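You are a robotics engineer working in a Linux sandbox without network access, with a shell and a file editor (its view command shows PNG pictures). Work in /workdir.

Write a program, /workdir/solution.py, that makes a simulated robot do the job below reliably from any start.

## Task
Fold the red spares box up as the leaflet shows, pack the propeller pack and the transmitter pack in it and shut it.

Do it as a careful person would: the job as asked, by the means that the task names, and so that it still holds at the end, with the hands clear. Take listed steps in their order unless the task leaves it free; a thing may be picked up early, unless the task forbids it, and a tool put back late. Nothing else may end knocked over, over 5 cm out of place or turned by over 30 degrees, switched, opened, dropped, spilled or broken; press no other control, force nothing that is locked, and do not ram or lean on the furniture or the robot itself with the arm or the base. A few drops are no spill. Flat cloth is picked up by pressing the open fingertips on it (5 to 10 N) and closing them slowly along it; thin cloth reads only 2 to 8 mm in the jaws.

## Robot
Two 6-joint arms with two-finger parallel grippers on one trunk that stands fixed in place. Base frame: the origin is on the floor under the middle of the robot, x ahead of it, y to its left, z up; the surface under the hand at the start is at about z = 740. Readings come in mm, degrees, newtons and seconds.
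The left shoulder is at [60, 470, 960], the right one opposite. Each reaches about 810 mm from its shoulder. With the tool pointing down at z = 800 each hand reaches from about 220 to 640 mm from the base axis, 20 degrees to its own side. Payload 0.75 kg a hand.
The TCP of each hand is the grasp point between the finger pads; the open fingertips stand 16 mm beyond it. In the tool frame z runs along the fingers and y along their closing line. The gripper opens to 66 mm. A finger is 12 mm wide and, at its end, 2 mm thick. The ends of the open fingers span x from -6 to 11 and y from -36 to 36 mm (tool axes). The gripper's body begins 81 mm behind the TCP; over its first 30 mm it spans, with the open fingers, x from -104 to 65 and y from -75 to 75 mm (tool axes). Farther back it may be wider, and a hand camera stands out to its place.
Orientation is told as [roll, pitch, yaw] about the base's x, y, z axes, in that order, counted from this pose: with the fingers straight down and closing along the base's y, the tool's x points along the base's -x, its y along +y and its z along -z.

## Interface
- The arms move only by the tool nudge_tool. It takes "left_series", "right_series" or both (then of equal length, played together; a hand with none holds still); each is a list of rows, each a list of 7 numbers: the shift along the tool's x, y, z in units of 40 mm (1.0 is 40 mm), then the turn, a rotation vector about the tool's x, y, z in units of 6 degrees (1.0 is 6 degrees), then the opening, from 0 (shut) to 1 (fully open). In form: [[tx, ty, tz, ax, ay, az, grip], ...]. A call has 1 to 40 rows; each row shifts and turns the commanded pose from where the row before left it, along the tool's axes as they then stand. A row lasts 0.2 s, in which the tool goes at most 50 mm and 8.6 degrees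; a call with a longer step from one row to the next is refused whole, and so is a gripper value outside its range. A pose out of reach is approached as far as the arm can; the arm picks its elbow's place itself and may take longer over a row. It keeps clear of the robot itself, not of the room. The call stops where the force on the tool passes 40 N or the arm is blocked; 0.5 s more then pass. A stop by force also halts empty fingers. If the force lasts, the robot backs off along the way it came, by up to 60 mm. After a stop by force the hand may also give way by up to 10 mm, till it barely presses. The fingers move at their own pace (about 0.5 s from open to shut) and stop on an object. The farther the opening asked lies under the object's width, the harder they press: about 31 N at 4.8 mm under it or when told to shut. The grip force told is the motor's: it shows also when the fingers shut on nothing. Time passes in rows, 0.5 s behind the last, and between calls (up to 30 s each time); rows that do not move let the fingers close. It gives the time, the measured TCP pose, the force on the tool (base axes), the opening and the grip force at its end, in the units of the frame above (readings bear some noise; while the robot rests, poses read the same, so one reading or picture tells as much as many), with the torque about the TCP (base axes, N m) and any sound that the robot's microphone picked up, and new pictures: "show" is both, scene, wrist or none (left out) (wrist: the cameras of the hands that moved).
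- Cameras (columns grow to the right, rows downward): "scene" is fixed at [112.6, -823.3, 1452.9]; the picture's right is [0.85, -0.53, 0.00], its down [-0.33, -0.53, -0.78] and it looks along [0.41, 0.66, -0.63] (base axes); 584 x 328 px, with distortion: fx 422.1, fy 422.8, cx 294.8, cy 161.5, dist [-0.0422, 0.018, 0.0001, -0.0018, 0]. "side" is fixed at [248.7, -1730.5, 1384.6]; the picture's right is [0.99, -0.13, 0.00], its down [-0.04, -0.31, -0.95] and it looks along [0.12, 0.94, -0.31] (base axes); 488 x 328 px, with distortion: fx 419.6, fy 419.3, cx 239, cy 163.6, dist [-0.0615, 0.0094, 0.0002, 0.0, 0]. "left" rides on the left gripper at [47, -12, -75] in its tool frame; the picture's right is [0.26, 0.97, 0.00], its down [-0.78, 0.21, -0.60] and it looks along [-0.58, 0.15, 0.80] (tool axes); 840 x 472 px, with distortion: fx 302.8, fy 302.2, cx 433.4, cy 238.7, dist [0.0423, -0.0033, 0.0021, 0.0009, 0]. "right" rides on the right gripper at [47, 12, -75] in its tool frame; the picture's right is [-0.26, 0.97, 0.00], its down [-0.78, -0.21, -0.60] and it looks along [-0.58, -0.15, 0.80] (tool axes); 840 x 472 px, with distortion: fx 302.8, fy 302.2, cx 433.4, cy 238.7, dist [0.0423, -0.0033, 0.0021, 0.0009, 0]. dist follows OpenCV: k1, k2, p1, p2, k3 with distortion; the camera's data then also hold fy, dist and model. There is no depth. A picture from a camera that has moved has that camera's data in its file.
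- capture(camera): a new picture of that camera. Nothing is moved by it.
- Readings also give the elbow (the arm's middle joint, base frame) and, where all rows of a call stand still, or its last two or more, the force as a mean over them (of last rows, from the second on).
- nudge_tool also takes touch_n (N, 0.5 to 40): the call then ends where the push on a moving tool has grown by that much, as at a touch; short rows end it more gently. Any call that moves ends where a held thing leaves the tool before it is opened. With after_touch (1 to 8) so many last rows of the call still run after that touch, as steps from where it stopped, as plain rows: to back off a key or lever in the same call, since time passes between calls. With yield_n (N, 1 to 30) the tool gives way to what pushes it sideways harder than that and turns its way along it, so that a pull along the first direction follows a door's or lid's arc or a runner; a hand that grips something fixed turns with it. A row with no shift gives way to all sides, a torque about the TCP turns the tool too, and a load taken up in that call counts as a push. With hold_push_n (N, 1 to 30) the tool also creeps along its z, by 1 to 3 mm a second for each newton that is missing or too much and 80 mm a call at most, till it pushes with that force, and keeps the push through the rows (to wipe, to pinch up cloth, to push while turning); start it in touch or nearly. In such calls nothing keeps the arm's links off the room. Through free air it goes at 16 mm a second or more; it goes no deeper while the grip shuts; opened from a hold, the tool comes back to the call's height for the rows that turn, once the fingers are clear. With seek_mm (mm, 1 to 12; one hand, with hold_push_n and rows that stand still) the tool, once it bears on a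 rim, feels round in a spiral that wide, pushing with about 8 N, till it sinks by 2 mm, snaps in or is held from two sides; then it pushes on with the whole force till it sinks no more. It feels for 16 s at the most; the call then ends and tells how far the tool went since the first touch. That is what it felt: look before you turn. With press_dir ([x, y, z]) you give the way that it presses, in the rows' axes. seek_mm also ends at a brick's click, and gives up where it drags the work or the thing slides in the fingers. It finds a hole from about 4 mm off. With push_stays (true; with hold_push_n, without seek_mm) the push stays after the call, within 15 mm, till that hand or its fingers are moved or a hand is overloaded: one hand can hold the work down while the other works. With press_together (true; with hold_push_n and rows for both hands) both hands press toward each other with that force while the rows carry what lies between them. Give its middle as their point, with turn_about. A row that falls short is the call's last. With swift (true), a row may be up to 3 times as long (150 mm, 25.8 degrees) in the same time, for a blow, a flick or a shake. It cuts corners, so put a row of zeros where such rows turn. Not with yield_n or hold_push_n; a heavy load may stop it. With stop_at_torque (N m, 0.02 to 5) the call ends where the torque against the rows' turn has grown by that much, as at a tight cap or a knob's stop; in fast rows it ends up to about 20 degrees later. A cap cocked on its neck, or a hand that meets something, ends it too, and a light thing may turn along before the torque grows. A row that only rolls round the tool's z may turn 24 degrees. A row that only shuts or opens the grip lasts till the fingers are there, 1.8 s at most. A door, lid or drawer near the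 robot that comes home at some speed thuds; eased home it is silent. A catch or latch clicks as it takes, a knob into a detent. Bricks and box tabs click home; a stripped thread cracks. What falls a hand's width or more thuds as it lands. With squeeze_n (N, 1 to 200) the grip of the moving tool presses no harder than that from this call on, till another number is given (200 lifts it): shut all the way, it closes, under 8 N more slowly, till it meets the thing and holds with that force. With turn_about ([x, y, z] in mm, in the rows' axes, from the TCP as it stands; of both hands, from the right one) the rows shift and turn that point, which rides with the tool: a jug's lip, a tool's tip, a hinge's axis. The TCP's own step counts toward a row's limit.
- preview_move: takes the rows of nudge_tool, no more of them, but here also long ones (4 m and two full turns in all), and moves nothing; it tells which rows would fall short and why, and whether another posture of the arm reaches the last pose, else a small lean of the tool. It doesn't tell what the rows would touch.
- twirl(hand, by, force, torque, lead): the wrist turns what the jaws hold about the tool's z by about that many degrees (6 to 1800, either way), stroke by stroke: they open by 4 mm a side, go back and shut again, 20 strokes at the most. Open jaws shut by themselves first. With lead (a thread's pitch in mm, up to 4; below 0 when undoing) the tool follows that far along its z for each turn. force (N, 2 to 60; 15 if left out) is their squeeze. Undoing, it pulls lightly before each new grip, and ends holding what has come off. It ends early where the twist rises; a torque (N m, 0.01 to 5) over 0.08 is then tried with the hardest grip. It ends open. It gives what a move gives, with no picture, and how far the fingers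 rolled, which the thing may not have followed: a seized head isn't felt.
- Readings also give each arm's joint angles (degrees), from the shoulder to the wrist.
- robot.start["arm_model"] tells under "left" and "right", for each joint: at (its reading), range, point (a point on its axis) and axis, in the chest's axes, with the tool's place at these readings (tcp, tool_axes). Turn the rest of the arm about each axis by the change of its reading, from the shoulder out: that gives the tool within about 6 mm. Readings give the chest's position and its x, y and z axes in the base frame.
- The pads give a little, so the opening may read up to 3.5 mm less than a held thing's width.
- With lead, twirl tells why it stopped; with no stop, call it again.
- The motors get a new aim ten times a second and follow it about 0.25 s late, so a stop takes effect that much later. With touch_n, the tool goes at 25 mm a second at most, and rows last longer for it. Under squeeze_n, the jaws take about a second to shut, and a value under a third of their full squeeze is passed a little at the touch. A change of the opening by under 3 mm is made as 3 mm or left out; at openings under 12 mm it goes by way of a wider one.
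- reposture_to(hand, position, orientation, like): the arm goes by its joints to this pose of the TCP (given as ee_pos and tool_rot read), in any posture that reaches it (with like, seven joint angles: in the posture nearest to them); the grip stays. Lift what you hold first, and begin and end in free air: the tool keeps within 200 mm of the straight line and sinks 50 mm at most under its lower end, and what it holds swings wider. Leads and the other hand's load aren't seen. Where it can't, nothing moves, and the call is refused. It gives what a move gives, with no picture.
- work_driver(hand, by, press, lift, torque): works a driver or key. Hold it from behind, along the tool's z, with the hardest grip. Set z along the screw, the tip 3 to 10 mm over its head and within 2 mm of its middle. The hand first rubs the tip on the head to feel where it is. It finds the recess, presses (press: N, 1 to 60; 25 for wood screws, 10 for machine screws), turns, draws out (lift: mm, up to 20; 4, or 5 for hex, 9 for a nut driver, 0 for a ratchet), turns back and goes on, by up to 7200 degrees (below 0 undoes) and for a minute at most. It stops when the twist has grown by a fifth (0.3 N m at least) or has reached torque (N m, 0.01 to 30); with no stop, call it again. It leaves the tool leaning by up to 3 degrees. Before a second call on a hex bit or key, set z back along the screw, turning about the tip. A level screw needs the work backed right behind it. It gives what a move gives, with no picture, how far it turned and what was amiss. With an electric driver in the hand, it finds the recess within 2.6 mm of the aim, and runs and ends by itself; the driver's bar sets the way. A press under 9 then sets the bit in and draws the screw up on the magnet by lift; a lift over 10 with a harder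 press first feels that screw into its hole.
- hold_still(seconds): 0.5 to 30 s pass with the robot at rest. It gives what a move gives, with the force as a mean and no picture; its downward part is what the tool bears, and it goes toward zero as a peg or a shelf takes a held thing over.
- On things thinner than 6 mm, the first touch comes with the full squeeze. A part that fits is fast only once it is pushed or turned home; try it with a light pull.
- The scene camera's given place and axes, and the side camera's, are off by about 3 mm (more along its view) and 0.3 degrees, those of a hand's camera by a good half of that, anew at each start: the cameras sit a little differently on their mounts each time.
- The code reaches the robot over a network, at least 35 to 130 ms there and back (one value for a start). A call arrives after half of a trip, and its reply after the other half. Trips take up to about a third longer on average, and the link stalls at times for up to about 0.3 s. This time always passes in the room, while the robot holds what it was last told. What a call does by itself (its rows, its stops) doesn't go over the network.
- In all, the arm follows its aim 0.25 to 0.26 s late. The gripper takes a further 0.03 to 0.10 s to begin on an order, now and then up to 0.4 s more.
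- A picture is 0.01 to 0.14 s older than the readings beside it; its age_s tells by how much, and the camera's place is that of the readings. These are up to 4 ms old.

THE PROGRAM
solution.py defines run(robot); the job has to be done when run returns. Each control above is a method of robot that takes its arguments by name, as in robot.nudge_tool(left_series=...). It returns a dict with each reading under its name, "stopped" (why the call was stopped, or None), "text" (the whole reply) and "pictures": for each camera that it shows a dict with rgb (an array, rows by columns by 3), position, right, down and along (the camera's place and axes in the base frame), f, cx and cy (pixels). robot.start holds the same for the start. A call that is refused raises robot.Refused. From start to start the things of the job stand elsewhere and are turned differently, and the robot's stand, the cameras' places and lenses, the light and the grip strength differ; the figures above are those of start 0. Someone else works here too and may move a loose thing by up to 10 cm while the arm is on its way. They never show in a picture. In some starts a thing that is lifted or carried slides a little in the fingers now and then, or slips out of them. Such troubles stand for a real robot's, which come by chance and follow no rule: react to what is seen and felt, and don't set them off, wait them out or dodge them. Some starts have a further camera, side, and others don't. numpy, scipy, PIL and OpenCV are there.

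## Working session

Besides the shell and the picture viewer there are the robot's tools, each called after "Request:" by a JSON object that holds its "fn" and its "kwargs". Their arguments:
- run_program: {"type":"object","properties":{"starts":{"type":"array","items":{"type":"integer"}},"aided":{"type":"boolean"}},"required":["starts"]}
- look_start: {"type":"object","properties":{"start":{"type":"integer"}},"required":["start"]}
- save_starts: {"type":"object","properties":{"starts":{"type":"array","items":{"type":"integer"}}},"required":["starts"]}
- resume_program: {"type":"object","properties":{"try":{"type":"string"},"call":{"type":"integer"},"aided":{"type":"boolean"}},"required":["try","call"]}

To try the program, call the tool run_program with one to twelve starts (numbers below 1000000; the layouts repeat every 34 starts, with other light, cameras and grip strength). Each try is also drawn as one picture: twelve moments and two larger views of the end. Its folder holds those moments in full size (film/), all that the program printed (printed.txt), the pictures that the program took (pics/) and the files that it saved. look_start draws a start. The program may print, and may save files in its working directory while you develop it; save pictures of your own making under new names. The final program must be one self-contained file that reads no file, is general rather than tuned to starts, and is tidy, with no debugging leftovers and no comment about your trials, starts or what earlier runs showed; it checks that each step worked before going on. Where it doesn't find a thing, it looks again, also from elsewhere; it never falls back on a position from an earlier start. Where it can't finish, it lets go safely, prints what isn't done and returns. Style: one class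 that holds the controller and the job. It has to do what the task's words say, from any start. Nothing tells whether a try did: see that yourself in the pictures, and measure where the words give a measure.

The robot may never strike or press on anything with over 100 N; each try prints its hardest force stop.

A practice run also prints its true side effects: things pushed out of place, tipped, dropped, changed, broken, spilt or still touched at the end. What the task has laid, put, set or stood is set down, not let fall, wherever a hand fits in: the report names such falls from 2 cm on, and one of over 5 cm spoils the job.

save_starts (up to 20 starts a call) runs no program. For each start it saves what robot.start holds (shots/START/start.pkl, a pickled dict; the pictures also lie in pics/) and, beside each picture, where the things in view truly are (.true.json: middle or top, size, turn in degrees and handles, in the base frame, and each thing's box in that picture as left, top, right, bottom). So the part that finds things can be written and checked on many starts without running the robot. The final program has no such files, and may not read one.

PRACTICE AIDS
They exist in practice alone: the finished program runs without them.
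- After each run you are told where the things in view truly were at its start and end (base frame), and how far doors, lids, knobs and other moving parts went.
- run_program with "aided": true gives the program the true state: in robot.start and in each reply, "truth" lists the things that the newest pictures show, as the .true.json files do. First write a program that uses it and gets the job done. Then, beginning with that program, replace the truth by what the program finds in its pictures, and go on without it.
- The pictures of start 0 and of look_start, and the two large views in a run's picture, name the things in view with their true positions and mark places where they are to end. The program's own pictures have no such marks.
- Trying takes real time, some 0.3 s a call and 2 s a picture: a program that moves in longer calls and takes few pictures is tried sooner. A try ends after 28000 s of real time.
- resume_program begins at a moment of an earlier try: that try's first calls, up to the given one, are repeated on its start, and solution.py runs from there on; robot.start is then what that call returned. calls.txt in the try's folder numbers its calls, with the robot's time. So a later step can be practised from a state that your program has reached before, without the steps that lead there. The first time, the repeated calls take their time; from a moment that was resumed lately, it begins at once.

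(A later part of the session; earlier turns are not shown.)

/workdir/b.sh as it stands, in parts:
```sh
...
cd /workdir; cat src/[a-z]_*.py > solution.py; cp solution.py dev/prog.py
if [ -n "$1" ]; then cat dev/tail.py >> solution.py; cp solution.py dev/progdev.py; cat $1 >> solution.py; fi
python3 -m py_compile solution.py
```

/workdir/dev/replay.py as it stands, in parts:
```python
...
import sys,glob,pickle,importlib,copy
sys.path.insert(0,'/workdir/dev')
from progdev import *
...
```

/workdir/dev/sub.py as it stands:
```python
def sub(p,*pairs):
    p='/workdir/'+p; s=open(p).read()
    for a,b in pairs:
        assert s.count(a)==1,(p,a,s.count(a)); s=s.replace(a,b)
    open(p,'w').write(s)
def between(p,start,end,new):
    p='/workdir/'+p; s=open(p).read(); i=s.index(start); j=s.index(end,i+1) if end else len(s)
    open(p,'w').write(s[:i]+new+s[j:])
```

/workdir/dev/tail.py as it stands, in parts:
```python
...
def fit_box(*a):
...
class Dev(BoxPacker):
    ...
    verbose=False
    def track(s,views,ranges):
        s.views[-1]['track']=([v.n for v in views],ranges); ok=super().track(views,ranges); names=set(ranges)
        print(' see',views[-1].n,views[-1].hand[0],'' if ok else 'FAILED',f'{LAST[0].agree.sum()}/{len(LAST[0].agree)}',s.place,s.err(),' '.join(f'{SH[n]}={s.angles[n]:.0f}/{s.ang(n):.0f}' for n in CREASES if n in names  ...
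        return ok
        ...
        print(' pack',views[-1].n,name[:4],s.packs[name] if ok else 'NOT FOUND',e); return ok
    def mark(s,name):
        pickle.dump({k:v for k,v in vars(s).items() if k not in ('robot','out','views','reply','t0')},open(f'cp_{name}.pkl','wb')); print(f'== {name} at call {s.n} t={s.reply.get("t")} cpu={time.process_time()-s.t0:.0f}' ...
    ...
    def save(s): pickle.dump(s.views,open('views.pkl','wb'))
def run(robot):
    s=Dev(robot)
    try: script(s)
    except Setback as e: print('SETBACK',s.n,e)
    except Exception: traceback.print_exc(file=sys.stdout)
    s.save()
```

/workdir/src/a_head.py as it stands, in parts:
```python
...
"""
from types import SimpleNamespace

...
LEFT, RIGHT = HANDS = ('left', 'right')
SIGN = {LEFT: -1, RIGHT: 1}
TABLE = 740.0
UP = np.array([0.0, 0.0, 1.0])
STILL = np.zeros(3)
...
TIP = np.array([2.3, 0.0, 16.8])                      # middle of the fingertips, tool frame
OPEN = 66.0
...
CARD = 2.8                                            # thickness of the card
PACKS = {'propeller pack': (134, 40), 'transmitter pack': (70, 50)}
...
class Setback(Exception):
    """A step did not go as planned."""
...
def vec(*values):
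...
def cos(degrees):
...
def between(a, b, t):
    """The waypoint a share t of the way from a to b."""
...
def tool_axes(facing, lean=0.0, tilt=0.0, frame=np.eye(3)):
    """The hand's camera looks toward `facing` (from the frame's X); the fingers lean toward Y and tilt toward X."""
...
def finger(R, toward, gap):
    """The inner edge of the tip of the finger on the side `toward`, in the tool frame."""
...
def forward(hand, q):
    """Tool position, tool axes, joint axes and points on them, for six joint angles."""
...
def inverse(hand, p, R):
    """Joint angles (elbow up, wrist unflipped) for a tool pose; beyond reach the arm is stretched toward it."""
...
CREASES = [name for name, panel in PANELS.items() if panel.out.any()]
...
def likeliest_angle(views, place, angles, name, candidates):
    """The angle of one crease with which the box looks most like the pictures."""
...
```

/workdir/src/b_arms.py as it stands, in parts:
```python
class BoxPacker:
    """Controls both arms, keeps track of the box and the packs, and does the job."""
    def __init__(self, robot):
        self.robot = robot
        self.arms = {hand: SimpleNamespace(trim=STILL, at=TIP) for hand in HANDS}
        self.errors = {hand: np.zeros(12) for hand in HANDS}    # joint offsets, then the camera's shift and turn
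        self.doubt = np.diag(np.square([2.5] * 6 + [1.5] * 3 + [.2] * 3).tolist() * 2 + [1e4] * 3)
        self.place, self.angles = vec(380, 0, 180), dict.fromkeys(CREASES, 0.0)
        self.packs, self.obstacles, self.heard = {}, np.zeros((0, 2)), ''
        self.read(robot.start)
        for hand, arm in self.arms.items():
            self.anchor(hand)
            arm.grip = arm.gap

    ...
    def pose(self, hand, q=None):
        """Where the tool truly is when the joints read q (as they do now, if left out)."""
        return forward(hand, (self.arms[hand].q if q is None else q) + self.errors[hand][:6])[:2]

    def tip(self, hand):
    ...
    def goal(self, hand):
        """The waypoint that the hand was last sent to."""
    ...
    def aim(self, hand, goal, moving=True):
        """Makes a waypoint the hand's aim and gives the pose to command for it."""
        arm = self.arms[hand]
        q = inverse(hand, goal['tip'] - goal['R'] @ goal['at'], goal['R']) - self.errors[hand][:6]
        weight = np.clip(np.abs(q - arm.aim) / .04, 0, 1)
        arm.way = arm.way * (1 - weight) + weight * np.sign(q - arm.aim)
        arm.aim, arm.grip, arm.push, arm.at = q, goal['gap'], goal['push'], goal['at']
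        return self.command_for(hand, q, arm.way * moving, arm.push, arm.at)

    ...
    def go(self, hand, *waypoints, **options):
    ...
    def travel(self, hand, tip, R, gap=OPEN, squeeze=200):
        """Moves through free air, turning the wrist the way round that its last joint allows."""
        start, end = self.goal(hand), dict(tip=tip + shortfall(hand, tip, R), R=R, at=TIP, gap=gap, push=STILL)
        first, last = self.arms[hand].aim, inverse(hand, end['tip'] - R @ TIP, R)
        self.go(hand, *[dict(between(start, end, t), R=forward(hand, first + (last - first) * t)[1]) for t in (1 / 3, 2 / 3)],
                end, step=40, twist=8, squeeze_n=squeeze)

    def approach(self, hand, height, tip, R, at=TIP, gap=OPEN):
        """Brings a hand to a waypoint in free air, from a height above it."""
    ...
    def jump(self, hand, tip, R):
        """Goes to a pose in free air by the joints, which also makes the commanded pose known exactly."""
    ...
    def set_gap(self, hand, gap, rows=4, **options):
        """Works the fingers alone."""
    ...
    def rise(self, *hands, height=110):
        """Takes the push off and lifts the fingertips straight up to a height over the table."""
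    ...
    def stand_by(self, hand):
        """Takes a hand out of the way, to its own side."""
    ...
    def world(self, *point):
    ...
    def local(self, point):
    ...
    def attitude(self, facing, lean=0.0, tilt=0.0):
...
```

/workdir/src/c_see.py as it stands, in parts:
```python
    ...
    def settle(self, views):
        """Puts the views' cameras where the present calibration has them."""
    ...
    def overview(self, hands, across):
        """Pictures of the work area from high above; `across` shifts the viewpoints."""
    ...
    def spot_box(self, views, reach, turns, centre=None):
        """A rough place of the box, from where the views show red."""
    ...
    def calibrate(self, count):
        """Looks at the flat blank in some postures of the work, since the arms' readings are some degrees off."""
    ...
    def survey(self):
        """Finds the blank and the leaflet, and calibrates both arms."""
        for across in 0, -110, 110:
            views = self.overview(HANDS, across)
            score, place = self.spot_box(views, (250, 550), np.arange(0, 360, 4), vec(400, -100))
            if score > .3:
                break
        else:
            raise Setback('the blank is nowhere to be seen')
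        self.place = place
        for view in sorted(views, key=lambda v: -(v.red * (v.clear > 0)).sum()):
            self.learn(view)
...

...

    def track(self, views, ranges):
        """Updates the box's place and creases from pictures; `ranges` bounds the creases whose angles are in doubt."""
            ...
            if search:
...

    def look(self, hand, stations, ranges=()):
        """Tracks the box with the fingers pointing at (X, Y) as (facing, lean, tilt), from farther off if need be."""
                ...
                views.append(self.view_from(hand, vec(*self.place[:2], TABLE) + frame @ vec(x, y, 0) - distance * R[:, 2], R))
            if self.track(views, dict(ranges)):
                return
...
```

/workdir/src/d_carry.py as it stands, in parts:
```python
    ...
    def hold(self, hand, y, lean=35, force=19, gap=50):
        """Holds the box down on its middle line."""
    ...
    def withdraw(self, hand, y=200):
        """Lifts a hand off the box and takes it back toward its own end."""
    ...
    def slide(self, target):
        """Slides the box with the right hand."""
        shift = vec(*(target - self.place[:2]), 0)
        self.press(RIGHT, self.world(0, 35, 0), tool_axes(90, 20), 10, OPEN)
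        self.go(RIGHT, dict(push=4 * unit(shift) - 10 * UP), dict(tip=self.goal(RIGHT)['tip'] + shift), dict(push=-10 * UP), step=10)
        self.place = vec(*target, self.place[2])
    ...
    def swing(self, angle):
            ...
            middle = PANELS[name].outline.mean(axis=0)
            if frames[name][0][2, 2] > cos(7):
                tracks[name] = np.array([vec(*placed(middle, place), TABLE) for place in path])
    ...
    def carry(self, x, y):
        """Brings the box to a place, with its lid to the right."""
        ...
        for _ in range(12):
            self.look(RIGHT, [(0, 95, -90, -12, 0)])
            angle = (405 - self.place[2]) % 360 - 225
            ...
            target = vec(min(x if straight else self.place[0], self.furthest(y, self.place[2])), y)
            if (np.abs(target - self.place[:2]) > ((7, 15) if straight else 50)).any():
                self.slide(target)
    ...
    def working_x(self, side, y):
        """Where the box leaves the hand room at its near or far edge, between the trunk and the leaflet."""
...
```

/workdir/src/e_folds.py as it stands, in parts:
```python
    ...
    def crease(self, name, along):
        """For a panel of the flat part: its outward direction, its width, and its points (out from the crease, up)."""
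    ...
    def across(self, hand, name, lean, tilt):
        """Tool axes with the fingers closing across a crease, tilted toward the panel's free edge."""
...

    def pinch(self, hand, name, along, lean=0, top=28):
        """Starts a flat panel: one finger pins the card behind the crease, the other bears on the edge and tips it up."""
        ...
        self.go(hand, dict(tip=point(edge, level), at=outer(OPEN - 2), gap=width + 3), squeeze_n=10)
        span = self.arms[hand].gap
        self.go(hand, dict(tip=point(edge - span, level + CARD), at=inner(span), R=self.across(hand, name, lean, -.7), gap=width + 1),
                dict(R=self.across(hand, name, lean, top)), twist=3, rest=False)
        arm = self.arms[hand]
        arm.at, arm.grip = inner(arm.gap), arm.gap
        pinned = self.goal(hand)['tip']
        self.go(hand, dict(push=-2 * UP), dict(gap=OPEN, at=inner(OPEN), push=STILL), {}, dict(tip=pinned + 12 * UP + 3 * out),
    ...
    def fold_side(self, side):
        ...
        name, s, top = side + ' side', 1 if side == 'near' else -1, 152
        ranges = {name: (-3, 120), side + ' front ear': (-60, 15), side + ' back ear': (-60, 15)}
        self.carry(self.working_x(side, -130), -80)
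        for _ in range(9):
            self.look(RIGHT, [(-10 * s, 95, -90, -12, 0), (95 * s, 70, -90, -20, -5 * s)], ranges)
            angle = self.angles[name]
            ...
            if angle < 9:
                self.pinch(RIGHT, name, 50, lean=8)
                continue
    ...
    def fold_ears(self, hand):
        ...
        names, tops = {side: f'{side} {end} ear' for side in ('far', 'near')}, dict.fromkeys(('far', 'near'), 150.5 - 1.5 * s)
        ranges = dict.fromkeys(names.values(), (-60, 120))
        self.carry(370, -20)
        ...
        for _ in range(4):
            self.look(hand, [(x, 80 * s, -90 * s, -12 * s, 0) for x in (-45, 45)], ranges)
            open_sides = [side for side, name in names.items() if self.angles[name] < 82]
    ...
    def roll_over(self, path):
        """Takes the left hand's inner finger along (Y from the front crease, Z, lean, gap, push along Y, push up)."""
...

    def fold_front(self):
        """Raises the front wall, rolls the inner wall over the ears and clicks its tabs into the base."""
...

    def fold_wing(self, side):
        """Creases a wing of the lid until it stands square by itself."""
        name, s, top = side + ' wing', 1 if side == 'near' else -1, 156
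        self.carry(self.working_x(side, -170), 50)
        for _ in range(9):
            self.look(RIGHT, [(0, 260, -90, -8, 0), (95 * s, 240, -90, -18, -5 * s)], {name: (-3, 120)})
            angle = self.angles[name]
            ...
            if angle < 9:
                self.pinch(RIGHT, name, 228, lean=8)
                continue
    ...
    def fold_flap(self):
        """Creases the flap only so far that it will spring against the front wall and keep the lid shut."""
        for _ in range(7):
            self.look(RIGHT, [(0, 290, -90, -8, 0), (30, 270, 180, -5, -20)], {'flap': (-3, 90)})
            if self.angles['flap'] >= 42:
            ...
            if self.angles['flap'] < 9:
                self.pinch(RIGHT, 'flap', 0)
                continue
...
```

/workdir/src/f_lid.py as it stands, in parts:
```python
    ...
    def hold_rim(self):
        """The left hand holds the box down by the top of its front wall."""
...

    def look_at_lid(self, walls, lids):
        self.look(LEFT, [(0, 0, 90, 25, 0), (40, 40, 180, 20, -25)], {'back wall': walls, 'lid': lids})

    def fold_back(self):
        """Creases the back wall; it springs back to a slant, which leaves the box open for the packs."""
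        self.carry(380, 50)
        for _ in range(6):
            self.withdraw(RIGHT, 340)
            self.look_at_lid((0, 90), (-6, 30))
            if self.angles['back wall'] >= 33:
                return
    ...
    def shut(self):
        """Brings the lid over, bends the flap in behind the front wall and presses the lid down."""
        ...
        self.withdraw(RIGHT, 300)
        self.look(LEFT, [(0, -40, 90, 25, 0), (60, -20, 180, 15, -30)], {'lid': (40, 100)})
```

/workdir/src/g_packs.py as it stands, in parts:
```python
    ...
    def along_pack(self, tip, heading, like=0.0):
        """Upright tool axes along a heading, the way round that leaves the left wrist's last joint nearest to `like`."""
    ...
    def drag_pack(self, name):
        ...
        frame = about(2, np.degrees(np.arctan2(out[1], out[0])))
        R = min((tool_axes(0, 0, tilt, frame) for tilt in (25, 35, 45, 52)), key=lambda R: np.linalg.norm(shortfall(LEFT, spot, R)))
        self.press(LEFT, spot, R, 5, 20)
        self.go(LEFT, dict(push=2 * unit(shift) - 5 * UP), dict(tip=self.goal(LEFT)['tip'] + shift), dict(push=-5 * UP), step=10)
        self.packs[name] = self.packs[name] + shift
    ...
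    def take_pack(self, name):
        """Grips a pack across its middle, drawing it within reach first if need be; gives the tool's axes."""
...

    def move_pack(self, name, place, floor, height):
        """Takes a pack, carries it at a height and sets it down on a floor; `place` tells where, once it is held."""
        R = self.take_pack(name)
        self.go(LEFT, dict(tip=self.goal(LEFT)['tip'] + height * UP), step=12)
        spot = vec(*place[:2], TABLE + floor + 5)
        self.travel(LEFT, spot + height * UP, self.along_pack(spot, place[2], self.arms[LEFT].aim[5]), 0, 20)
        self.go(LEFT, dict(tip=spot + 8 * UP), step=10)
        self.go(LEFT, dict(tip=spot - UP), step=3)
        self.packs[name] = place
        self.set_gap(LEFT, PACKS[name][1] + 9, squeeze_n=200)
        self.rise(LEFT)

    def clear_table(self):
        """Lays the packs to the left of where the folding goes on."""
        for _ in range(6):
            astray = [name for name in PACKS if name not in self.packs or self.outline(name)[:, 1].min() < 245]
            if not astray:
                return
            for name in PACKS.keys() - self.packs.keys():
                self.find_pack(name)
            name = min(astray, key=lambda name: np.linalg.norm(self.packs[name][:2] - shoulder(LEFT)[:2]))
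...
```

View /workdir/view/a.png

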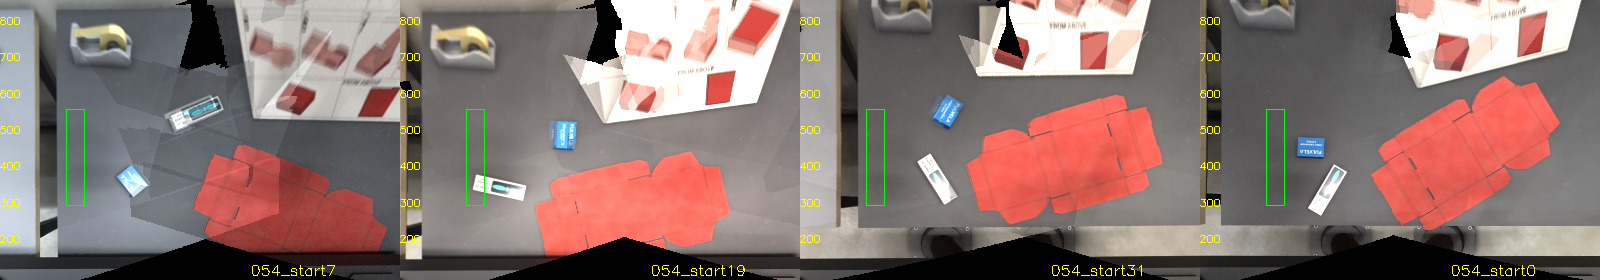

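```bash
cd /workdir; python3 - <<'E'
import sys; sys.path.insert(0,'/workdir/dev')
from sub import *
sub('src/b_arms.py',
 ("SimpleNamespace(trim=STILL, at=TIP)","SimpleNamespace(trim=STILL, level=STILL, at=TIP)"),
 ("        self.packs, self.obstacles, self.heard = {}, np.zeros((0, 2)), ''\n","        self.unsure = {}                                        # creases being worked, with the angles they may have\n        self.packs, self.obstacles, self.heard = {}, np.zeros((0, 2)), ''\n"),
 ("        return forward(hand, (self.arms[hand].q if q is None else q) + self.errors[hand][:6])[:2]\n","""        p, R = forward(hand, (self.arms[hand].q if q is None else q) + self.errors[hand][:6])[:2]
        return p + self.arms[hand].level, R

    def readings_for(self, hand, tip, R, at=TIP):
        \"\"\"What the joints read when the tool's point `at` truly is at `tip`.\"\"\"
        return inverse(hand, tip - R @ at - self.arms[hand].level, R) - self.errors[hand][:6]
"""),
 ("        q = inverse(hand, goal['tip'] - goal['R'] @ goal['at'], goal['R']) - self.errors[hand][:6]\n","        q = self.readings_for(hand, goal['tip'], goal['R'], goal['at'])\n"),
 ("        arm = self.arms[hand]\n        q = inverse(hand, tip - R @ TIP, R) - self.errors[hand][:6]\n","        arm, q = self.arms[hand], self.readings_for(hand, tip, R)\n"),
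 ("""        first, last = self.arms[hand].aim, inverse(hand, end['tip'] - R @ TIP, R)
        self.go(hand, *[dict(between(start, end, t), R=forward(hand, first + (last - first) * t)[1]) for t in (1 / 3, 2 / 3)],
                end, step=40, twist=8, squeeze_n=squeeze)
""","""        first, last = self.arms[hand].aim, self.readings_for(hand, end['tip'], R)
        self.go(hand, *[dict(between(start, end, t), R=self.pose(hand, first + (last - first) * t)[1]) for t in (1 / 3, 2 / 3)],
                end, step=40, twist=8, squeeze_n=squeeze)
        if np.abs(self.arms[hand].q - last).max() > 5:
            self.jump(hand, end['tip'], R)
"""))
between('src/c_see.py',"    def track(self","    def look(self",'''    def track(self, views):
        """Updates the box's place and the creases being worked from pictures; False if they don't fit."""
        place = self.place
        for search in False, True:
            self.settle(views)
            if search:
                place = self.spot_box(views, 130, np.arange(-48, 49, 3))[1]
            give = [6 if name in self.unsure else 1.2 for name in CREASES]
            fit = fit_box(views, place, self.angles, [12, 12, 4] + give, (.3, .05), (28, 16, 8))
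            for _ in range(2):
                before = {name: fit.angles[name] if name in self.unsure else angle for name, angle in self.angles.items()}
                angles = dict(before)
                for name, (low, high) in self.unsure.items():
                    angles[name] = likeliest_angle(views, fit.place, angles, name, np.arange(low, high + 1, 3.0))
                fit = fit_box(views, fit.place, angles, [6, 6, 2] + give, (.8, .08), (8, 4, 4))
                if all(abs(angles[name] - before[name]) < 8 for name in angles):
                    break
            if fit.sound:
                self.place = fit.place
                self.angles.update({name: fit.angles[name] for name in self.unsure})
                return True
        return False

''')
sub('src/c_see.py',("def look(self, hand, stations, ranges=()):","def look(self, hand, *stations):"),("self.track(views, dict(ranges))","self.track(views)"))
sub('src/d_carry.py',("self.look(RIGHT, [(0, 95, -90, -12, 0)])","self.look(RIGHT, (0, 95, -90, -12, 0))"),
 ("            if frames[name][0][2, 2] > cos(7):","            if frames[name][0][2, 2] > cos(6):"),
 ("""        shift = vec(*(target - self.place[:2]), 0)
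""","""        shift = vec(*(target - self.place[:2]), 0)
        shift *= 1 + min(.08, 5 / np.linalg.norm(shift))
"""),("((7, 15) if straight","((8, 18) if straight"))
between('src/e_folds.py',"    def pinch(self","        span = self.arms[hand].gap",'''    def pinch(self, hand, name, along, attempt, lean=0, top=28):
        """Starts a flat panel: one finger pins the card behind the crease, the other bears on the edge and tips it up."""
        arm, (out, width, point) = self.arms[hand], self.crease(name, along)
        upright, low = self.across(hand, name, lean, 0), vec(5 if lean else 0, 0, 0)
        tilt = (-.8, -.2, -1.4)[attempt % 3]

        def outer(gap):
            return finger(upright, out, gap) + low

        def inner(gap):
            return finger(upright, -out, gap) + low

        self.approach(hand, 80, point(width + 6, 8), self.across(hand, name, lean, -5), outer(OPEN))
        self.go(hand, dict(tip=point(width + 6, -3)), dict(push=-2 * UP), step=4, rest=False)
        arm.level = arm.level - np.clip(self.local(self.tip(hand))[2], -4, 4) * UP
        for inward in 3, 8, 12:
            self.go(hand, dict(tip=point(width - inward, 0)), step=3, rest=False)
            edge = (self.tip(hand) - point(0, 0)) @ out
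            if edge < width - 1.5:
                break
        self.go(hand, dict(tip=point(edge - 1, 0), R=self.across(hand, name, lean, tilt), push=-18 * UP), step=3)
        edge = (self.tip(hand) - point(0, 0)) @ out
        self.go(hand, dict(tip=point(edge, 0), at=outer(OPEN - 2), gap=width + 3), squeeze_n=10)
''')
sub('src/e_folds.py',
 ("        span = self.arms[hand].gap\n        self.go(hand, dict(tip=point(edge - span, level + CARD), at=inner(span), R=self.across(hand, name, lean, -.7), gap=width + 1),",
  "        self.go(hand, dict(tip=point(edge - arm.gap, CARD), at=inner(arm.gap), R=self.across(hand, name, lean, tilt + 1), gap=width + 1),"),
 ("        arm = self.arms[hand]\n        arm.at, arm.grip","        arm.at, arm.grip"),
 ("        ranges = {name: (-3, 120), side","        self.unsure = {name: (-3, 120), side"),
 ("""        for _ in range(9):
            self.look(RIGHT, [(-10 * s, 95, -90, -12, 0), (95 * s, 70, -90, -20, -5 * s)], ranges)""","""        for attempt in range(9):
            self.look(RIGHT, (-10 * s, 95, -90, -12, 0), (95 * s, 70, -90, -20, -5 * s))"""),
 ("self.pinch(RIGHT, name, 50, lean=8)","self.pinch(RIGHT, name, 50, attempt, lean=8)"),
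 ("        ranges = dict.fromkeys(names.values(), (-60, 120))","        self.unsure = dict.fromkeys(names.values(), (-60, 120))"),
 ("self.look(hand, [(x, 80 * s, -90 * s, -12 * s, 0) for x in (-45, 45)], ranges)","self.look(hand, *[(x, 80 * s, -90 * s, -12 * s, 0) for x in (-45, 45)])"),
 ("""        self.carry(self.working_x(side, -170), 50)
        for _ in range(9):
            self.look(RIGHT, [(0, 260, -90, -8, 0), (95 * s, 240, -90, -18, -5 * s)], {name: (-3, 120)})""","""        self.unsure = {name: (-3, 120)}
        self.carry(self.working_x(side, -170), 50)
        for attempt in range(9):
            self.look(RIGHT, (0, 260, -90, -8, 0), (95 * s, 240, -90, -18, -5 * s))"""),
 ("self.pinch(RIGHT, name, 228, lean=8)","self.pinch(RIGHT, name, 228, attempt, lean=8)"),
 ("""        for _ in range(7):
            self.look(RIGHT, [(0, 290, -90, -8, 0), (30, 270, 180, -5, -20)], {'flap': (-3, 90)})""","""        self.unsure = {'flap': (-3, 90)}
        self.carry(385, 50)
        for attempt in range(7):
            self.look(RIGHT, (0, 290, -90, -8, 0), (30, 270, 180, -5, -20))"""),
 ("self.pinch(RIGHT, 'flap', 0)","self.pinch(RIGHT, 'flap', 0, attempt)"))
between('src/e_folds.py',"    def fold_front(self","    def fold_wing",'''    def raise_front(self):
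        """With the box held, a finger under the inner wall's edge raises the front wall and bends the inner wall over."""
        self.withdraw(LEFT)
        self.hold(RIGHT, 38, lean=24, force=16, gap=8)
        self.approach(LEFT, 60, self.world(0, -199, 4), self.attitude(180, 45), gap=0)
        self.roll_over([(-106, 3, 45, 0, 0, 0), (-98, 17, 45, 0, 0, 0), (-80, 34, 45, 0, 1, 1), (-61, 50, 45, 0, 1, 1),
                        (-42, 70, 45, 0, 1, 1), (-22, 86, 42, 0, 1, 0), (0, 94, 36, 0, 1, 0), (18, 88, 30, 20, 1, -1),
                        (29, 77, 24, 44, 1, -2), (33, 66, 18, 46, 0, -3)])
        self.go(RIGHT, dict(push=STILL), dict(tip=self.world(0, 50, 70)), dict(tip=self.world(0, 170, 120)))

    def clamp_front(self):
        """Takes the inner wall down, squeezes it against the front wall and leans it until its tabs click home."""
        self.roll_over([(35, 56, 12, 44, 0, -4), (36, 46, 6, 41, 0, -4), (35, 34, 0, 39, 0, -4), (31, 23, -3, 35, 0, -4),
                        (26, 21, -4, 30, 0, -2), (20, 21, -4, 23, 0, 0), (14, 22, -4, 17, 0, 0), (9, 22, -4, 11, 0, 0),
                        (5, 22, -3, 0, 0, 0)])
        for squeeze in 200, 12, 200:
            self.set_gap(LEFT, 0, squeeze_n=squeeze)
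        for lean in -8, -13, -18, -22:
            if self.heard.count('click') < 2:
                self.go(LEFT, dict(R=self.attitude(180, lean)), twist=2)
        self.set_gap(LEFT, 50)
        self.rise(LEFT)
        self.angles.update({'front wall': 90, 'wall top': 79, 'inner wall': 100})
        self.angles.update(dict.fromkeys(('far side', 'near side', 'far front ear', 'near front ear'), 90))

    def fold_front(self):
        """Folds the front wall up, and the wall's top and the inner wall over the ears, until both tabs have clicked."""
        self.unsure = {'front wall': (-3, 100), 'wall top': (-3, 100), 'inner wall': (-3, 115)}
        self.carry(375, -85)
        self.withdraw(RIGHT)
        for attempt in range(9):
            y = -130 if self.angles['front wall'] < 45 else -70
            self.look(LEFT, (0, y, 90, 12, 0), (30, y + 20, 180, 15 - (y + 130) * .4, -20))
            wall, top, inner = (self.angles[name] for name in self.unsure)
            if wall > 75 and top + inner > 150:
                if self.heard.count('click') >= 2:
                    return
                self.approach(LEFT, 50, self.world(0, -70, 75), self.attitude(180, 15), gap=46)
                self.clamp_front()
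            elif wall + top + inner < 7:
                self.pinch(LEFT, 'inner wall', 0, attempt, top=42)
            else:
                self.raise_front()
                self.clamp_front()
        raise Setback('the front wall does not lock')

''')
sub('src/f_lid.py',
 ("""    def look_at_lid(self, walls, lids):
        self.look(LEFT, [(0, 0, 90, 25, 0), (40, 40, 180, 20, -25)], {'back wall': walls, 'lid': lids})
""","""    def look_at_lid(self):
        self.withdraw(RIGHT, 340)
        self.look(LEFT, (0, 0, 90, 25, 0), (40, 40, 180, 20, -25))
"""),
 ("""        self.carry(380, 50)
        for _ in range(6):
            self.withdraw(RIGHT, 340)
            self.look_at_lid((0, 90), (-6, 30))
""","""        self.unsure = {'back wall': (-3, 90), 'lid': (-6, 30)}
        for _ in range(6):
            self.look_at_lid()
"""),
 ("""        self.withdraw(RIGHT, 340)
        self.look_at_lid((20, 90), (-6, 60))
        self.hold_rim()""","""        self.unsure = {'back wall': (20, 95), 'lid': (-6, 100)}
        self.look_at_lid()
        self.hold_rim()"""),
 ("self.look(LEFT, [(0, -40, 90, 25, 0), (60, -20, 180, 15, -30)], {'lid': (40, 100)})","self.look(LEFT, (0, -40, 90, 25, 0), (60, -20, 180, 15, -30))"))
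sub('src/g_packs.py',
 ("""            self.withdraw(RIGHT, 340)
            self.look_at_lid((20, 90), (-6, 30))
""","            self.look_at_lid()\n"),
 ("""dict(tip=self.goal(LEFT)['tip'] + shift), dict(push=-5 * UP), step=10)""","""dict(tip=self.goal(LEFT)['tip'] + shift, R=tool_axes(0, 0, 10, frame)),
                dict(push=-5 * UP), step=10, twist=3)"""),
 ("for tilt in (25, 35, 45, 52))","for tilt in (15, 25, 35, 42, 48))"))
between('src/g_packs.py',"    def move_pack(self","    def clear_table",'''    def move_pack(self, name, place, floor, height):
        """Takes a pack, carries it at a height and sets it down on a floor; if that goes wrong it puts the pack back."""
        R = self.take_pack(name)
        origin, spot = self.goal(LEFT)['tip'], vec(*place[:2], TABLE + floor + 5)
        try:
            self.go(LEFT, dict(tip=origin + height * UP), step=12)
            self.travel(LEFT, spot + height * UP, self.along_pack(spot, place[2], self.arms[LEFT].aim[5]), 0, 20)
            self.go(LEFT, dict(tip=spot + 8 * UP), step=10)
            self.go(LEFT, dict(tip=spot - UP), step=3)
        except Setback:
            if self.arms[LEFT].gap > PACKS[name][1] - 6:
                self.rise(LEFT, height=130)
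                self.jump(LEFT, origin + 125 * UP, R)
                self.go(LEFT, dict(tip=origin), step=10)
            raise
        self.packs[name] = place
        self.set_gap(LEFT, PACKS[name][1] + 9, squeeze_n=200)
        self.rise(LEFT)

''')
sub('dev/tail.py',("def track(s,views,ranges):","def track(s,views):\n        ranges=dict(s.unsure)"),("ok=super().track(views,ranges)","ok=super().track(views)"),
 ("def run(robot):\n    s=Dev(robot)","""def whole(s,first=0):
    for k,(text,step) in enumerate(s.steps()):
        if k<first: continue
        if not s.persist(text,step): break
        s.mark(str(k))
def run(robot):
    s=Dev(robot)"""),
 ("    def mark(s,name):","""    def jump(s,hand,tip,R):
        if s.n>3: print('   jump',s.n,hand,[f.name for f in traceback.extract_stack()[-5:-1]])
        super().jump(hand,tip,R)
    def pinch(s,hand,name,*a,**k):
        super().pinch(hand,name,*a,**k); print(f' pinch {s.n} level {s.arms[hand].level[2]:.1f}')
    def mark(s,name):"""))
E
cat > src/h_job.py <<'E'

    # ---- the job ----

    def go_home(self):
        for hand in HANDS:
            self.jump(hand, vec(340, -SIGN[hand] * 270, TABLE + 300), tool_axes(0))

    def let_go(self):
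        """Opens the fingers a little and takes both hands straight up, then apart."""
        for action in ([partial(self.set_gap, hand, min(self.arms[hand].gap + 12, OPEN), squeeze_n=200) for hand in HANDS]
                       + [partial(self.rise, hand, height=200) for hand in HANDS] + [self.go_home]):
            try:
                action()
            except Setback as setback:
                print(f'While letting go: {setback}')

    def prepare(self):
        """Lays the blank where both hands reach it, and calibrates the arms there."""
        self.carry(self.working_x('far', -130), -80)
        self.calibrate(8)

    def steps(self):
        """The job in the leaflet's order."""
        return [('find the blank', self.survey),
                ('lay the packs aside', self.clear_table),
                ('bring the blank within reach', self.prepare),
                ('fold the far side', partial(self.fold_side, 'far')),
                ('fold the near side', partial(self.fold_side, 'near')),
                ('fold the back ears', partial(self.fold_ears, RIGHT)),
                ('fold the front ears', partial(self.fold_ears, LEFT)),
                ('fold and lock the front wall', self.fold_front),
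                ('fold the far wing', partial(self.fold_wing, 'far')),
                ('fold the near wing', partial(self.fold_wing, 'near')),
                ('fold the flap', self.fold_flap),
                ('fold the back wall', self.fold_back),
                ('pack the propeller pack', partial(self.pack, 'propeller pack', -24)),
                ('pack the transmitter pack', partial(self.pack, 'transmitter pack', 36)),
                ('shut the lid', self.shut)]

    def persist(self, text, step):
        """Does a step, letting go and beginning it again after a setback; False if it keeps failing."""
        for _ in range(4):
            try:
                step()
                return True
            except Setback as setback:
                print(f'Setback in "{text}": {setback}')
                self.let_go()
        return False

    def run(self):
        steps = self.steps()
        for done, (text, step) in enumerate(steps):
            if not self.persist(text, step):
                print('Not done: ' + ', '.join(text for text, _ in steps[done:]) + '.')
                return
        self.let_go()
        print('The box is folded, packed and shut.')


def run(robot):
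    BoxPacker(robot).run()
E
sed -i 's/^from types import SimpleNamespace/from functools import partial\nfrom types import SimpleNamespace/' src/a_head.py
python3 - <<'E'
import sys; sys.path.insert(0,'/workdir/dev')
from sub import *
sub('src/c_see.py',("        for across in 0, -110, 110:\n            views = self.overview(HANDS","        self.go_home()\n        for across in 0, -110, 110:\n            views = self.overview(HANDS"))
sub('src/g_packs.py',('''        """Lays the packs to the left of where the folding goes on."""\n''','''        """Lays the packs to the left of where the folding goes on."""\n        self.stand_by(RIGHT)\n'''))
E
echo 'def script(s): whole(s)' > /tmp/w.py; ./b.sh /tmp/w.py
cat > l.sh <<'E'
#!/bin/bash
# l.sh run [pattern] : condensed logs
for d in /workdir/runs/$1*; do echo "#### $(basename $d)"; grep -v "^ learn" $d/o.txt | python3 /workdir/dev/cond.py "$2"; done
E
cat > dev/cond.py <<'E'
import sys,re
full=sys.argv[1] if len(sys.argv)>1 else ''; buf=[]; k=0
def flush(tag):
    global buf
    if full and str(k) in full.split(','): print('\n'.join(l[:170] for l in buf)); print(tag)
    else:
        out=[]; last=None
        for l in buf:
            if l.startswith(' see'):
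                m=re.match(r' see (\d+) (\w) (FAILED)? ?(\d+)/(\d+) \[(.*?)\] e\[(.*?)\](.*)',l); e=[float(x) for x in m[7].split()] if m else [0,0,0]
                if not m: out.append(l[:60]); continue
                a=[x for x in m[8].split()]; keep=[]
                for x in a:
                    mm=re.match(r'(\w+)=(-?\d+)/(-?\d+|nan)',x)
                    if not mm: keep.append(x)
                    elif mm[3]=='nan' or abs(int(mm[2])-int(mm[3]))>4: keep.append(x)
                    elif abs(int(mm[3]))>3: keep.append(mm[1]+mm[3])
                t=' '.join(keep)+(' FAILED' if m[3] else '')+(f' e{e}' if max(abs(e[0]),abs(e[1]))>6 or abs(e[2])>2 else '')
                out.append('.' if t==last or not t else t); last=t
            elif l.startswith(' pack'):
                m=re.search(r'\] \[(.*?)\]',l); e=[abs(float(x)) for x in m[1].split()] if m else [9]
                out.append(l.split()[2][0] if max(e)<6 else l.strip())
            elif l.startswith(' pinch'): out.append('p'+l.split()[-1])
            else: out.append(re.sub(r"[\[\]',]",'',l.strip())[:150])
        print(tag,' | '.join(out))
    buf=[]
for l in sys.stdin:
    l=l.rstrip()
    if l.startswith('=='): w=l.split(); flush(f'{w[1]}@{w[4]}'); k+=1
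    else: buf.append(l)
if buf: flush('end')
E
chmod +x l.sh
```

```text
(no output)
```

Request:
{"fn": "run_program", "kwargs": {"starts": [17,7,0], "aided": true}}

```text
start 17: the program ran to its end; ended at 2072 s after 905 calls; force stops 0; side effects: none; picture: runs/055_start17/film.png
truly, at the start (base frame, mm): red spares box middle [361.0, -15.0, 741.0], turned 180.0 degrees; propeller pack middle [392.0, 272.0, 749.0], turned -150.0 degrees; red spares box inside top [361.0, -17.0, 743.0], turned 180.0 degrees; transmitter pack middle [654.0, 157.0, 749.0], turned 97.0 degrees; red spares box right side middle [249.0, -15.0, 741.0], turned to 0.0 degrees (shut 90.0, open 0.0); red spares box right back ear middle [249.0, -122.0, 741.0], turned to 0.0 degrees (shut 90.0, open 0.0); red spares box back wall middle [361.0, -122.0, 741.0], turned to -0.0 degrees (shut 90.0, open 0.0); red spares box right front ear middle [249.0, 93.0, 741.0], turned to -0.0 degrees (shut 90.0, open 0.0); red spares box front wall middle [361.0, 92.0, 741.0], turned to -0.0 degrees (shut 90.0, open 0.0); red spares box right lid wing middle [259.0, -227.0, 741.0], turned to 0.0 degrees (shut 90.0, open 0.0); red spares box lid middle [361.0, -224.0, 741.0], turned to 0.0 degrees (shut 90.0, open 0.0); red spares box wall top middle [361.0, 121.0, 741.0], turned to -0.0 degrees (shut 90.0, open 0.0); red spares box left side middle [473.0, -15.0, 741.0], turned to 0.0 degrees (shut 90.0, open 0.0); red spares box left back ear middle [473.0, -122.0, 741.0], turned to 0.0 degrees (shut 90.0, open 0.0); red spares box inner wall middle [361.0, 150.0, 741.0], turned to -0.0 degrees (shut 90.0, open 0.0); red spares box left front ear middle [473.0, 92.0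, 741.0], turned to -0.0 degrees (shut 90.0, open 0.0)
truly, at the end (base frame, mm): red spares box middle [385.0, 78.0, 741.0], turned -175.0 degrees; propeller pack middle [384.0, 103.0, 752.0], turned -175.0 degrees; red spares box inside top [385.0, 76.0, 743.0], turned -175.0 degrees; transmitter pack middle [387.0, 42.0, 752.0], turned -174.0 degrees; red spares box right front ear middle [321.0, 151.0, 767.0], turned to 89.6 degrees (shut 90.0, open 0.0); red spares box right side middle [299.0, 70.0, 767.0], turned to 89.6 degrees (shut 90.0, open 0.0); red spares box right lid wing middle [304.0, 66.0, 770.0], turned to 90.2 degrees (shut 90.0, open 0.0); red spares box wall top middle [378.0, 156.0, 793.0], turned to 79.8 degrees (shut 90.0, open 0.0); red spares box inner wall middle [378.0, 152.0, 769.0], turned to 99.2 degrees (shut 90.0, open 0.0); red spares box front wall middle [378.0, 160.0, 767.0], turned to 89.5 degrees (shut 90.0, open 0.0); red spares box lid flap middle [379.0, 148.0, 767.0], turned to 85.6 degrees (shut 90.0, open 0.0); red spares box lid middle [386.0, 71.0, 790.0], turned to 94.2 degrees (shut 90.0, open 0.0); red spares box left front ear middle [435.0, 161.0, 767.0], turned to 89.6 degrees (shut 90.0, open 0.0); red spares box back wall middle [392.0, -4.0, 767.0], turned to 87.7 degrees (shut 90.0, open 0.0); red spares box left back ear middle [450.0, 5.0, 767.0], turned to 89.5 degrees (shut 90.0, open 0.0); red spares box left lid wing middle [465.0, 81.0, 770.0], turned to 97.1 degrees (shut 90.0, open 0.0)
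truly, parts that move: red spares box right side turns from 90 (shut) to 0 (open) degrees: 0 at the start, 0 to 151.3 on the way, 89.6 at the end; red spares box right back ear turns from 90 (shut) to 0 (open) degrees: 0 at the start, -46.9 to 148.3 on the way, 89.5 at the end; red spares box back wall turns from 90 (shut) to 0 (open) degrees: -0 at the start, -0.5 to 90.5 on the way, 87.7 at the end; red spares box right front ear turns from 90 (shut) to 0 (open) degrees: -0 at the start, -47 to 155.6 on the way, 89.6 at the end; red spares box front wall turns from 90 (shut) to 0 (open) degrees: -0 at the start, -0.2 to 90.5 on the way, 89.5 at the end; red spares box right lid wing turns from 90 (shut) to 0 (open) degrees: 0 at the start, 0 to 160.2 on the way, 90.2 at the end; red spares box lid turns from 90 (shut) to 0 (open) degrees: 0 at the start, -1.1 to 94.2 on the way, 94.2 at the end; red spares box wall top turns from 90 (shut) to 0 (open) degrees: -0 at the start, -0 to 79.8 on the way, 79.8 at the end

start 7: the program ran to its end; ended at 1860 s after 814 calls; force stops 0; side effects: none; picture: runs/055_start7/film.png
truly, at the start (base frame, mm): red spares box middle [299.0, -236.0, 741.0], turned 158.0 degrees; propeller pack middle [549.0, -39.0, 749.0], turned 113.0 degrees; red spares box inside top [298.0, -237.0, 743.0], turned 158.0 degrees; transmitter pack middle [370.0, 136.0, 749.0], turned 38.0 degrees; red spares box left side middle [403.0, -278.0, 741.0], turned to -0.0 degrees (shut 90.0, open 0.0); red spares box left back ear middle [363.0, -377.0, 741.0], turned to 0.0 degrees (shut 90.0, open 0.0); red spares box inner wall middle [360.0, -83.0, 741.0], turned to -0.0 degrees (shut 90.0, open 0.0); red spares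 box back wall middle [259.0, -335.0, 741.0], turned to -0.0 degrees (shut 90.0, open 0.0); red spares box wall top middle [349.0, -109.0, 741.0], turned to -0.0 degrees (shut 90.0, open 0.0); red spares box left front ear middle [443.0, -178.0, 741.0], turned to -0.0 degrees (shut 90.0, open 0.0); red spares box right front ear middle [235.0, -94.0, 741.0], turned to -0.0 degrees (shut 90.0, open 0.0); red spares box front wall middle [339.0, -136.0, 741.0], turned to -0.0 degrees (shut 90.0, open 0.0); leaflet middle [630.0, -414.0, 873.0], turned -91.0 degrees; red spares box left lid wing middle [314.0, -471.0, 741.0], turned to 0.0 degrees (shut 90.0, open 0.0); red spares box lid middle [221.0, -430.0, 741.0], turned to -0.0 degrees (shut 90.0, open 0.0); red spares box right side middle [194.0, -194.0, 741.0], turned to -0.0 degrees (shut 90.0, open 0.0)
truly, at the end (base frame, mm): red spares box middle [396.0, 66.0, 741.0], turned -179.0 degrees; propeller pack middle [396.0, 91.0, 752.0], turned -179.0 degrees; red spares box inside top [396.0, 64.0, 743.0], turned -179.0 degrees; transmitter pack middle [397.0, 28.0, 752.0], turned 0.0 degrees; red spares box right front ear middle [337.0, 143.0, 767.0], turned to 89.6 degrees (shut 90.0, open 0.0); red spares box right side middle [309.0, 64.0, 767.0], turned to 89.4 degrees (shut 90.0, open 0.0); red spares box right lid wing middle [314.0, 60.0, 772.0], turned to 89.7 degrees (shut 90.0, open 0.0); red spares box wall top middle [394.0, 144.0, 793.0], turned to 80.2 degrees (shut 90.0, open 0.0); red spares box lid flap middle [394.0, 136.0, 769.0], turned to 86.5 degrees (shut 90.0, open 0.0); red spares box inner wall middle [394.0, 140.0, 769.0], turned to 98.9 degrees (shut 90.0, open 0.0); red spares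 box front wall middle [394.0, 147.0, 767.0], turned to 89.5 degrees (shut 90.0, open 0.0); red spares box lid middle [396.0, 58.0, 791.0], turned to 93.3 degrees (shut 90.0, open 0.0); red spares box back wall middle [397.0, -17.0, 767.0], turned to 87.6 degrees (shut 90.0, open 0.0); red spares box left front ear middle [451.0, 145.0, 767.0], turned to 89.6 degrees (shut 90.0, open 0.0); red spares box left back ear middle [455.0, -12.0, 767.0], turned to 89.6 degrees (shut 90.0, open 0.0); red spares box left lid wing middle [476.0, 63.0, 772.0], turned to 95.5 degrees (shut 90.0, open 0.0)
truly, parts that move: red spares box left side turns from 90 (shut) to 0 (open) degrees: -0 at the start, -0.1 to 149 on the way, 89.4 at the end; red spares box left back ear turns from 90 (shut) to 0 (open) degrees: 0 at the start, -37.4 to 149.4 on the way, 89.6 at the end; red spares box inner wall turns from 90 (shut) to 0 (open) degrees: -0 at the start, -0.7 to 103.7 on the way, 98.9 at the end; red spares box back wall turns from 90 (shut) to 0 (open) degrees: -0 at the start, -1 to 90.5 on the way, 87.6 at the end; red spares box wall top turns from 90 (shut) to 0 (open) degrees: -0 at the start, -0.1 to 86 on the way, 80.2 at the end; red spares box left front ear turns from 90 (shut) to 0 (open) degrees: -0 at the start, -37.4 to 151.8 on the way, 89.6 at the end; red spares box right front ear turns from 90 (shut) to 0 (open) degrees: -0 at the start, -38.6 to 151.8 on the way, 89.6 at the end; red spares box front wall turns from 90 (shut) to 0 (open) degrees: -0 at the start, -0.7 to 90.5 on the way, 89.5 at the end

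start 0: the program ran to its end; ended at 3283 s after 1555 calls; force stops 0; side effects: none; picture: runs/055_start0/film.png
truly, at the start (base frame, mm): red spares box middle [416.0, -175.0, 741.0], turned -149.0 degrees; propeller pack middle [345.0, 149.0, 749.0], turned 150.0 degrees; red spares box inside top [417.0, -176.0, 743.0], turned -149.0 degrees; transmitter pack middle [458.0, 193.0, 749.0], turned 88.0 degrees; red spares box right front ear middle [265.0, -141.0, 741.0], turned to -0.0 degrees (shut 90.0, open 0.0); red spares box right side middle [320.0, -233.0, 741.0], turned to 0.0 degrees (shut 90.0, open 0.0); red spares box inner wall middle [331.0, -34.0, 741.0], turned to -0.0 degrees (shut 90.0, open 0.0); red spares box front wall middle [361.0, -83.0, 741.0], turned to -0.0 degrees (shut 90.0, open 0.0); red spares box wall top middle [346.0, -58.0, 741.0], turned to -0.0 degrees (shut 90.0, open 0.0); red spares box right back ear middle [376.0, -324.0, 741.0], turned to 0.0 degrees (shut 90.0, open 0.0); red spares box left front ear middle [457.0, -25.0, 741.0], turned to -0.0 degrees (shut 90.0, open 0.0); red spares box back wall middle [472.0, -267.0, 741.0], turned to -0.0 degrees (shut 90.0, open 0.0); red spares box left side middle [512.0, -117.0, 741.0], turned to 0.0 degrees (shut 90.0, open 0.0); red spares box left back ear middle [567.0, -209.0, 741.0], turned to 0.0 degrees (shut 90.0, open 0.0); red spares box right lid wing middle [439.0, -409.0, 741.0], turned to 0.0 degrees (shut 90.0, open 0.0); red spares box lid middle [524.0, -354.0, 741.0], turned to 0.0 degrees (shut 90.0, open 0.0)
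truly, at the end (base frame, mm): red spares box middle [441.0, 50.0, 742.0], turned -169.0 degrees; propeller pack middle [384.0, 291.0, 749.0], turned 180.0 degrees; red spares box inside top [442.0, 48.0, 743.0], turned -169.0 degrees; transmitter pack middle [523.0, 292.0, 749.0], turned 180.0 degrees; red spares box wall top middle [426.0, 127.0, 793.0], turned to 79.5 degrees (shut 90.0, open 0.0); red spares box right front ear middle [370.0, 115.0, 767.0], turned to 89.6 degrees (shut 90.0, open 0.0); red spares box front wall middle [426.0, 130.0, 767.0], turned to 89.5 degrees (shut 90.0, open 0.0); red spares box inner wall middle [427.0, 123.0, 769.0], turned to 99.6 degrees (shut 90.0, open 0.0); red spares box right lid wing middle [382.0, -179.0, 742.0], turned to 0.6 degrees (shut 90.0, open 0.0); red spares box left front ear middle [483.0, 138.0, 767.0], turned to 89.6 degrees (shut 90.0, open 0.0); red spares box lid flap middle [500.0, -251.0, 742.0], turned to 1.0 degrees (shut 90.0, open 0.0); red spares box lid middle [482.0, -156.0, 741.0], turned to 0.1 degrees (shut 90.0, open 0.0); red spares box right side middle [356.0, 33.0, 767.0], turned to 89.2 degrees (shut 90.0, open 0.0); red spares box right back ear middle [400.0, -41.0, 767.0], turned to 85.0 degrees (shut 90.0, open 0.0); red spares box left lid wing middle [561.0, -144.0, 761.0], turned to 96.0 degrees (shut 90.0, open 0.0); red spares box left side middle [527.0, 66.0, 767.0], turned to 89.6 degrees (shut 90.0, open 0.0)
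truly, parts that move: red spares box right front ear turns from 90 (shut) to 0 (open) degrees: -0 at the start, -43.1 to 152 on the way, 89.6 at the end; red spares box right side turns from 90 (shut) to 0 (open) degrees: 0 at the start, 0 to 150.3 on the way, 89.2 at the end; red spares box inner wall turns from 90 (shut) to 0 (open) degrees: -0 at the start, -0.3 to 106.2 on the way, 99.6 at the end; red spares box front wall turns from 90 (shut) to 0 (open) degrees: -0 at the start, -0.2 to 90.5 on the way, 89.5 at the end; red spares box wall top turns from 90 (shut) to 0 (open) degrees: -0 at the start, -0.2 to 79.8 on the way, 79.5 at the end; red spares box right back ear turns from 90 (shut) to 0 (open) degrees: 0 at the start, -43 to 149.5 on the way, 85 at the end; red spares box left front ear turns from 90 (shut) to 0 (open) degrees: -0 at the start, -55.6 to 151.5 on the way, 89.6 at the end; red spares box back wall turns from 90 (shut) to 0 (open) degrees: -0 at the start, -1 to 2.4 on the way, -0.1 at the end
```

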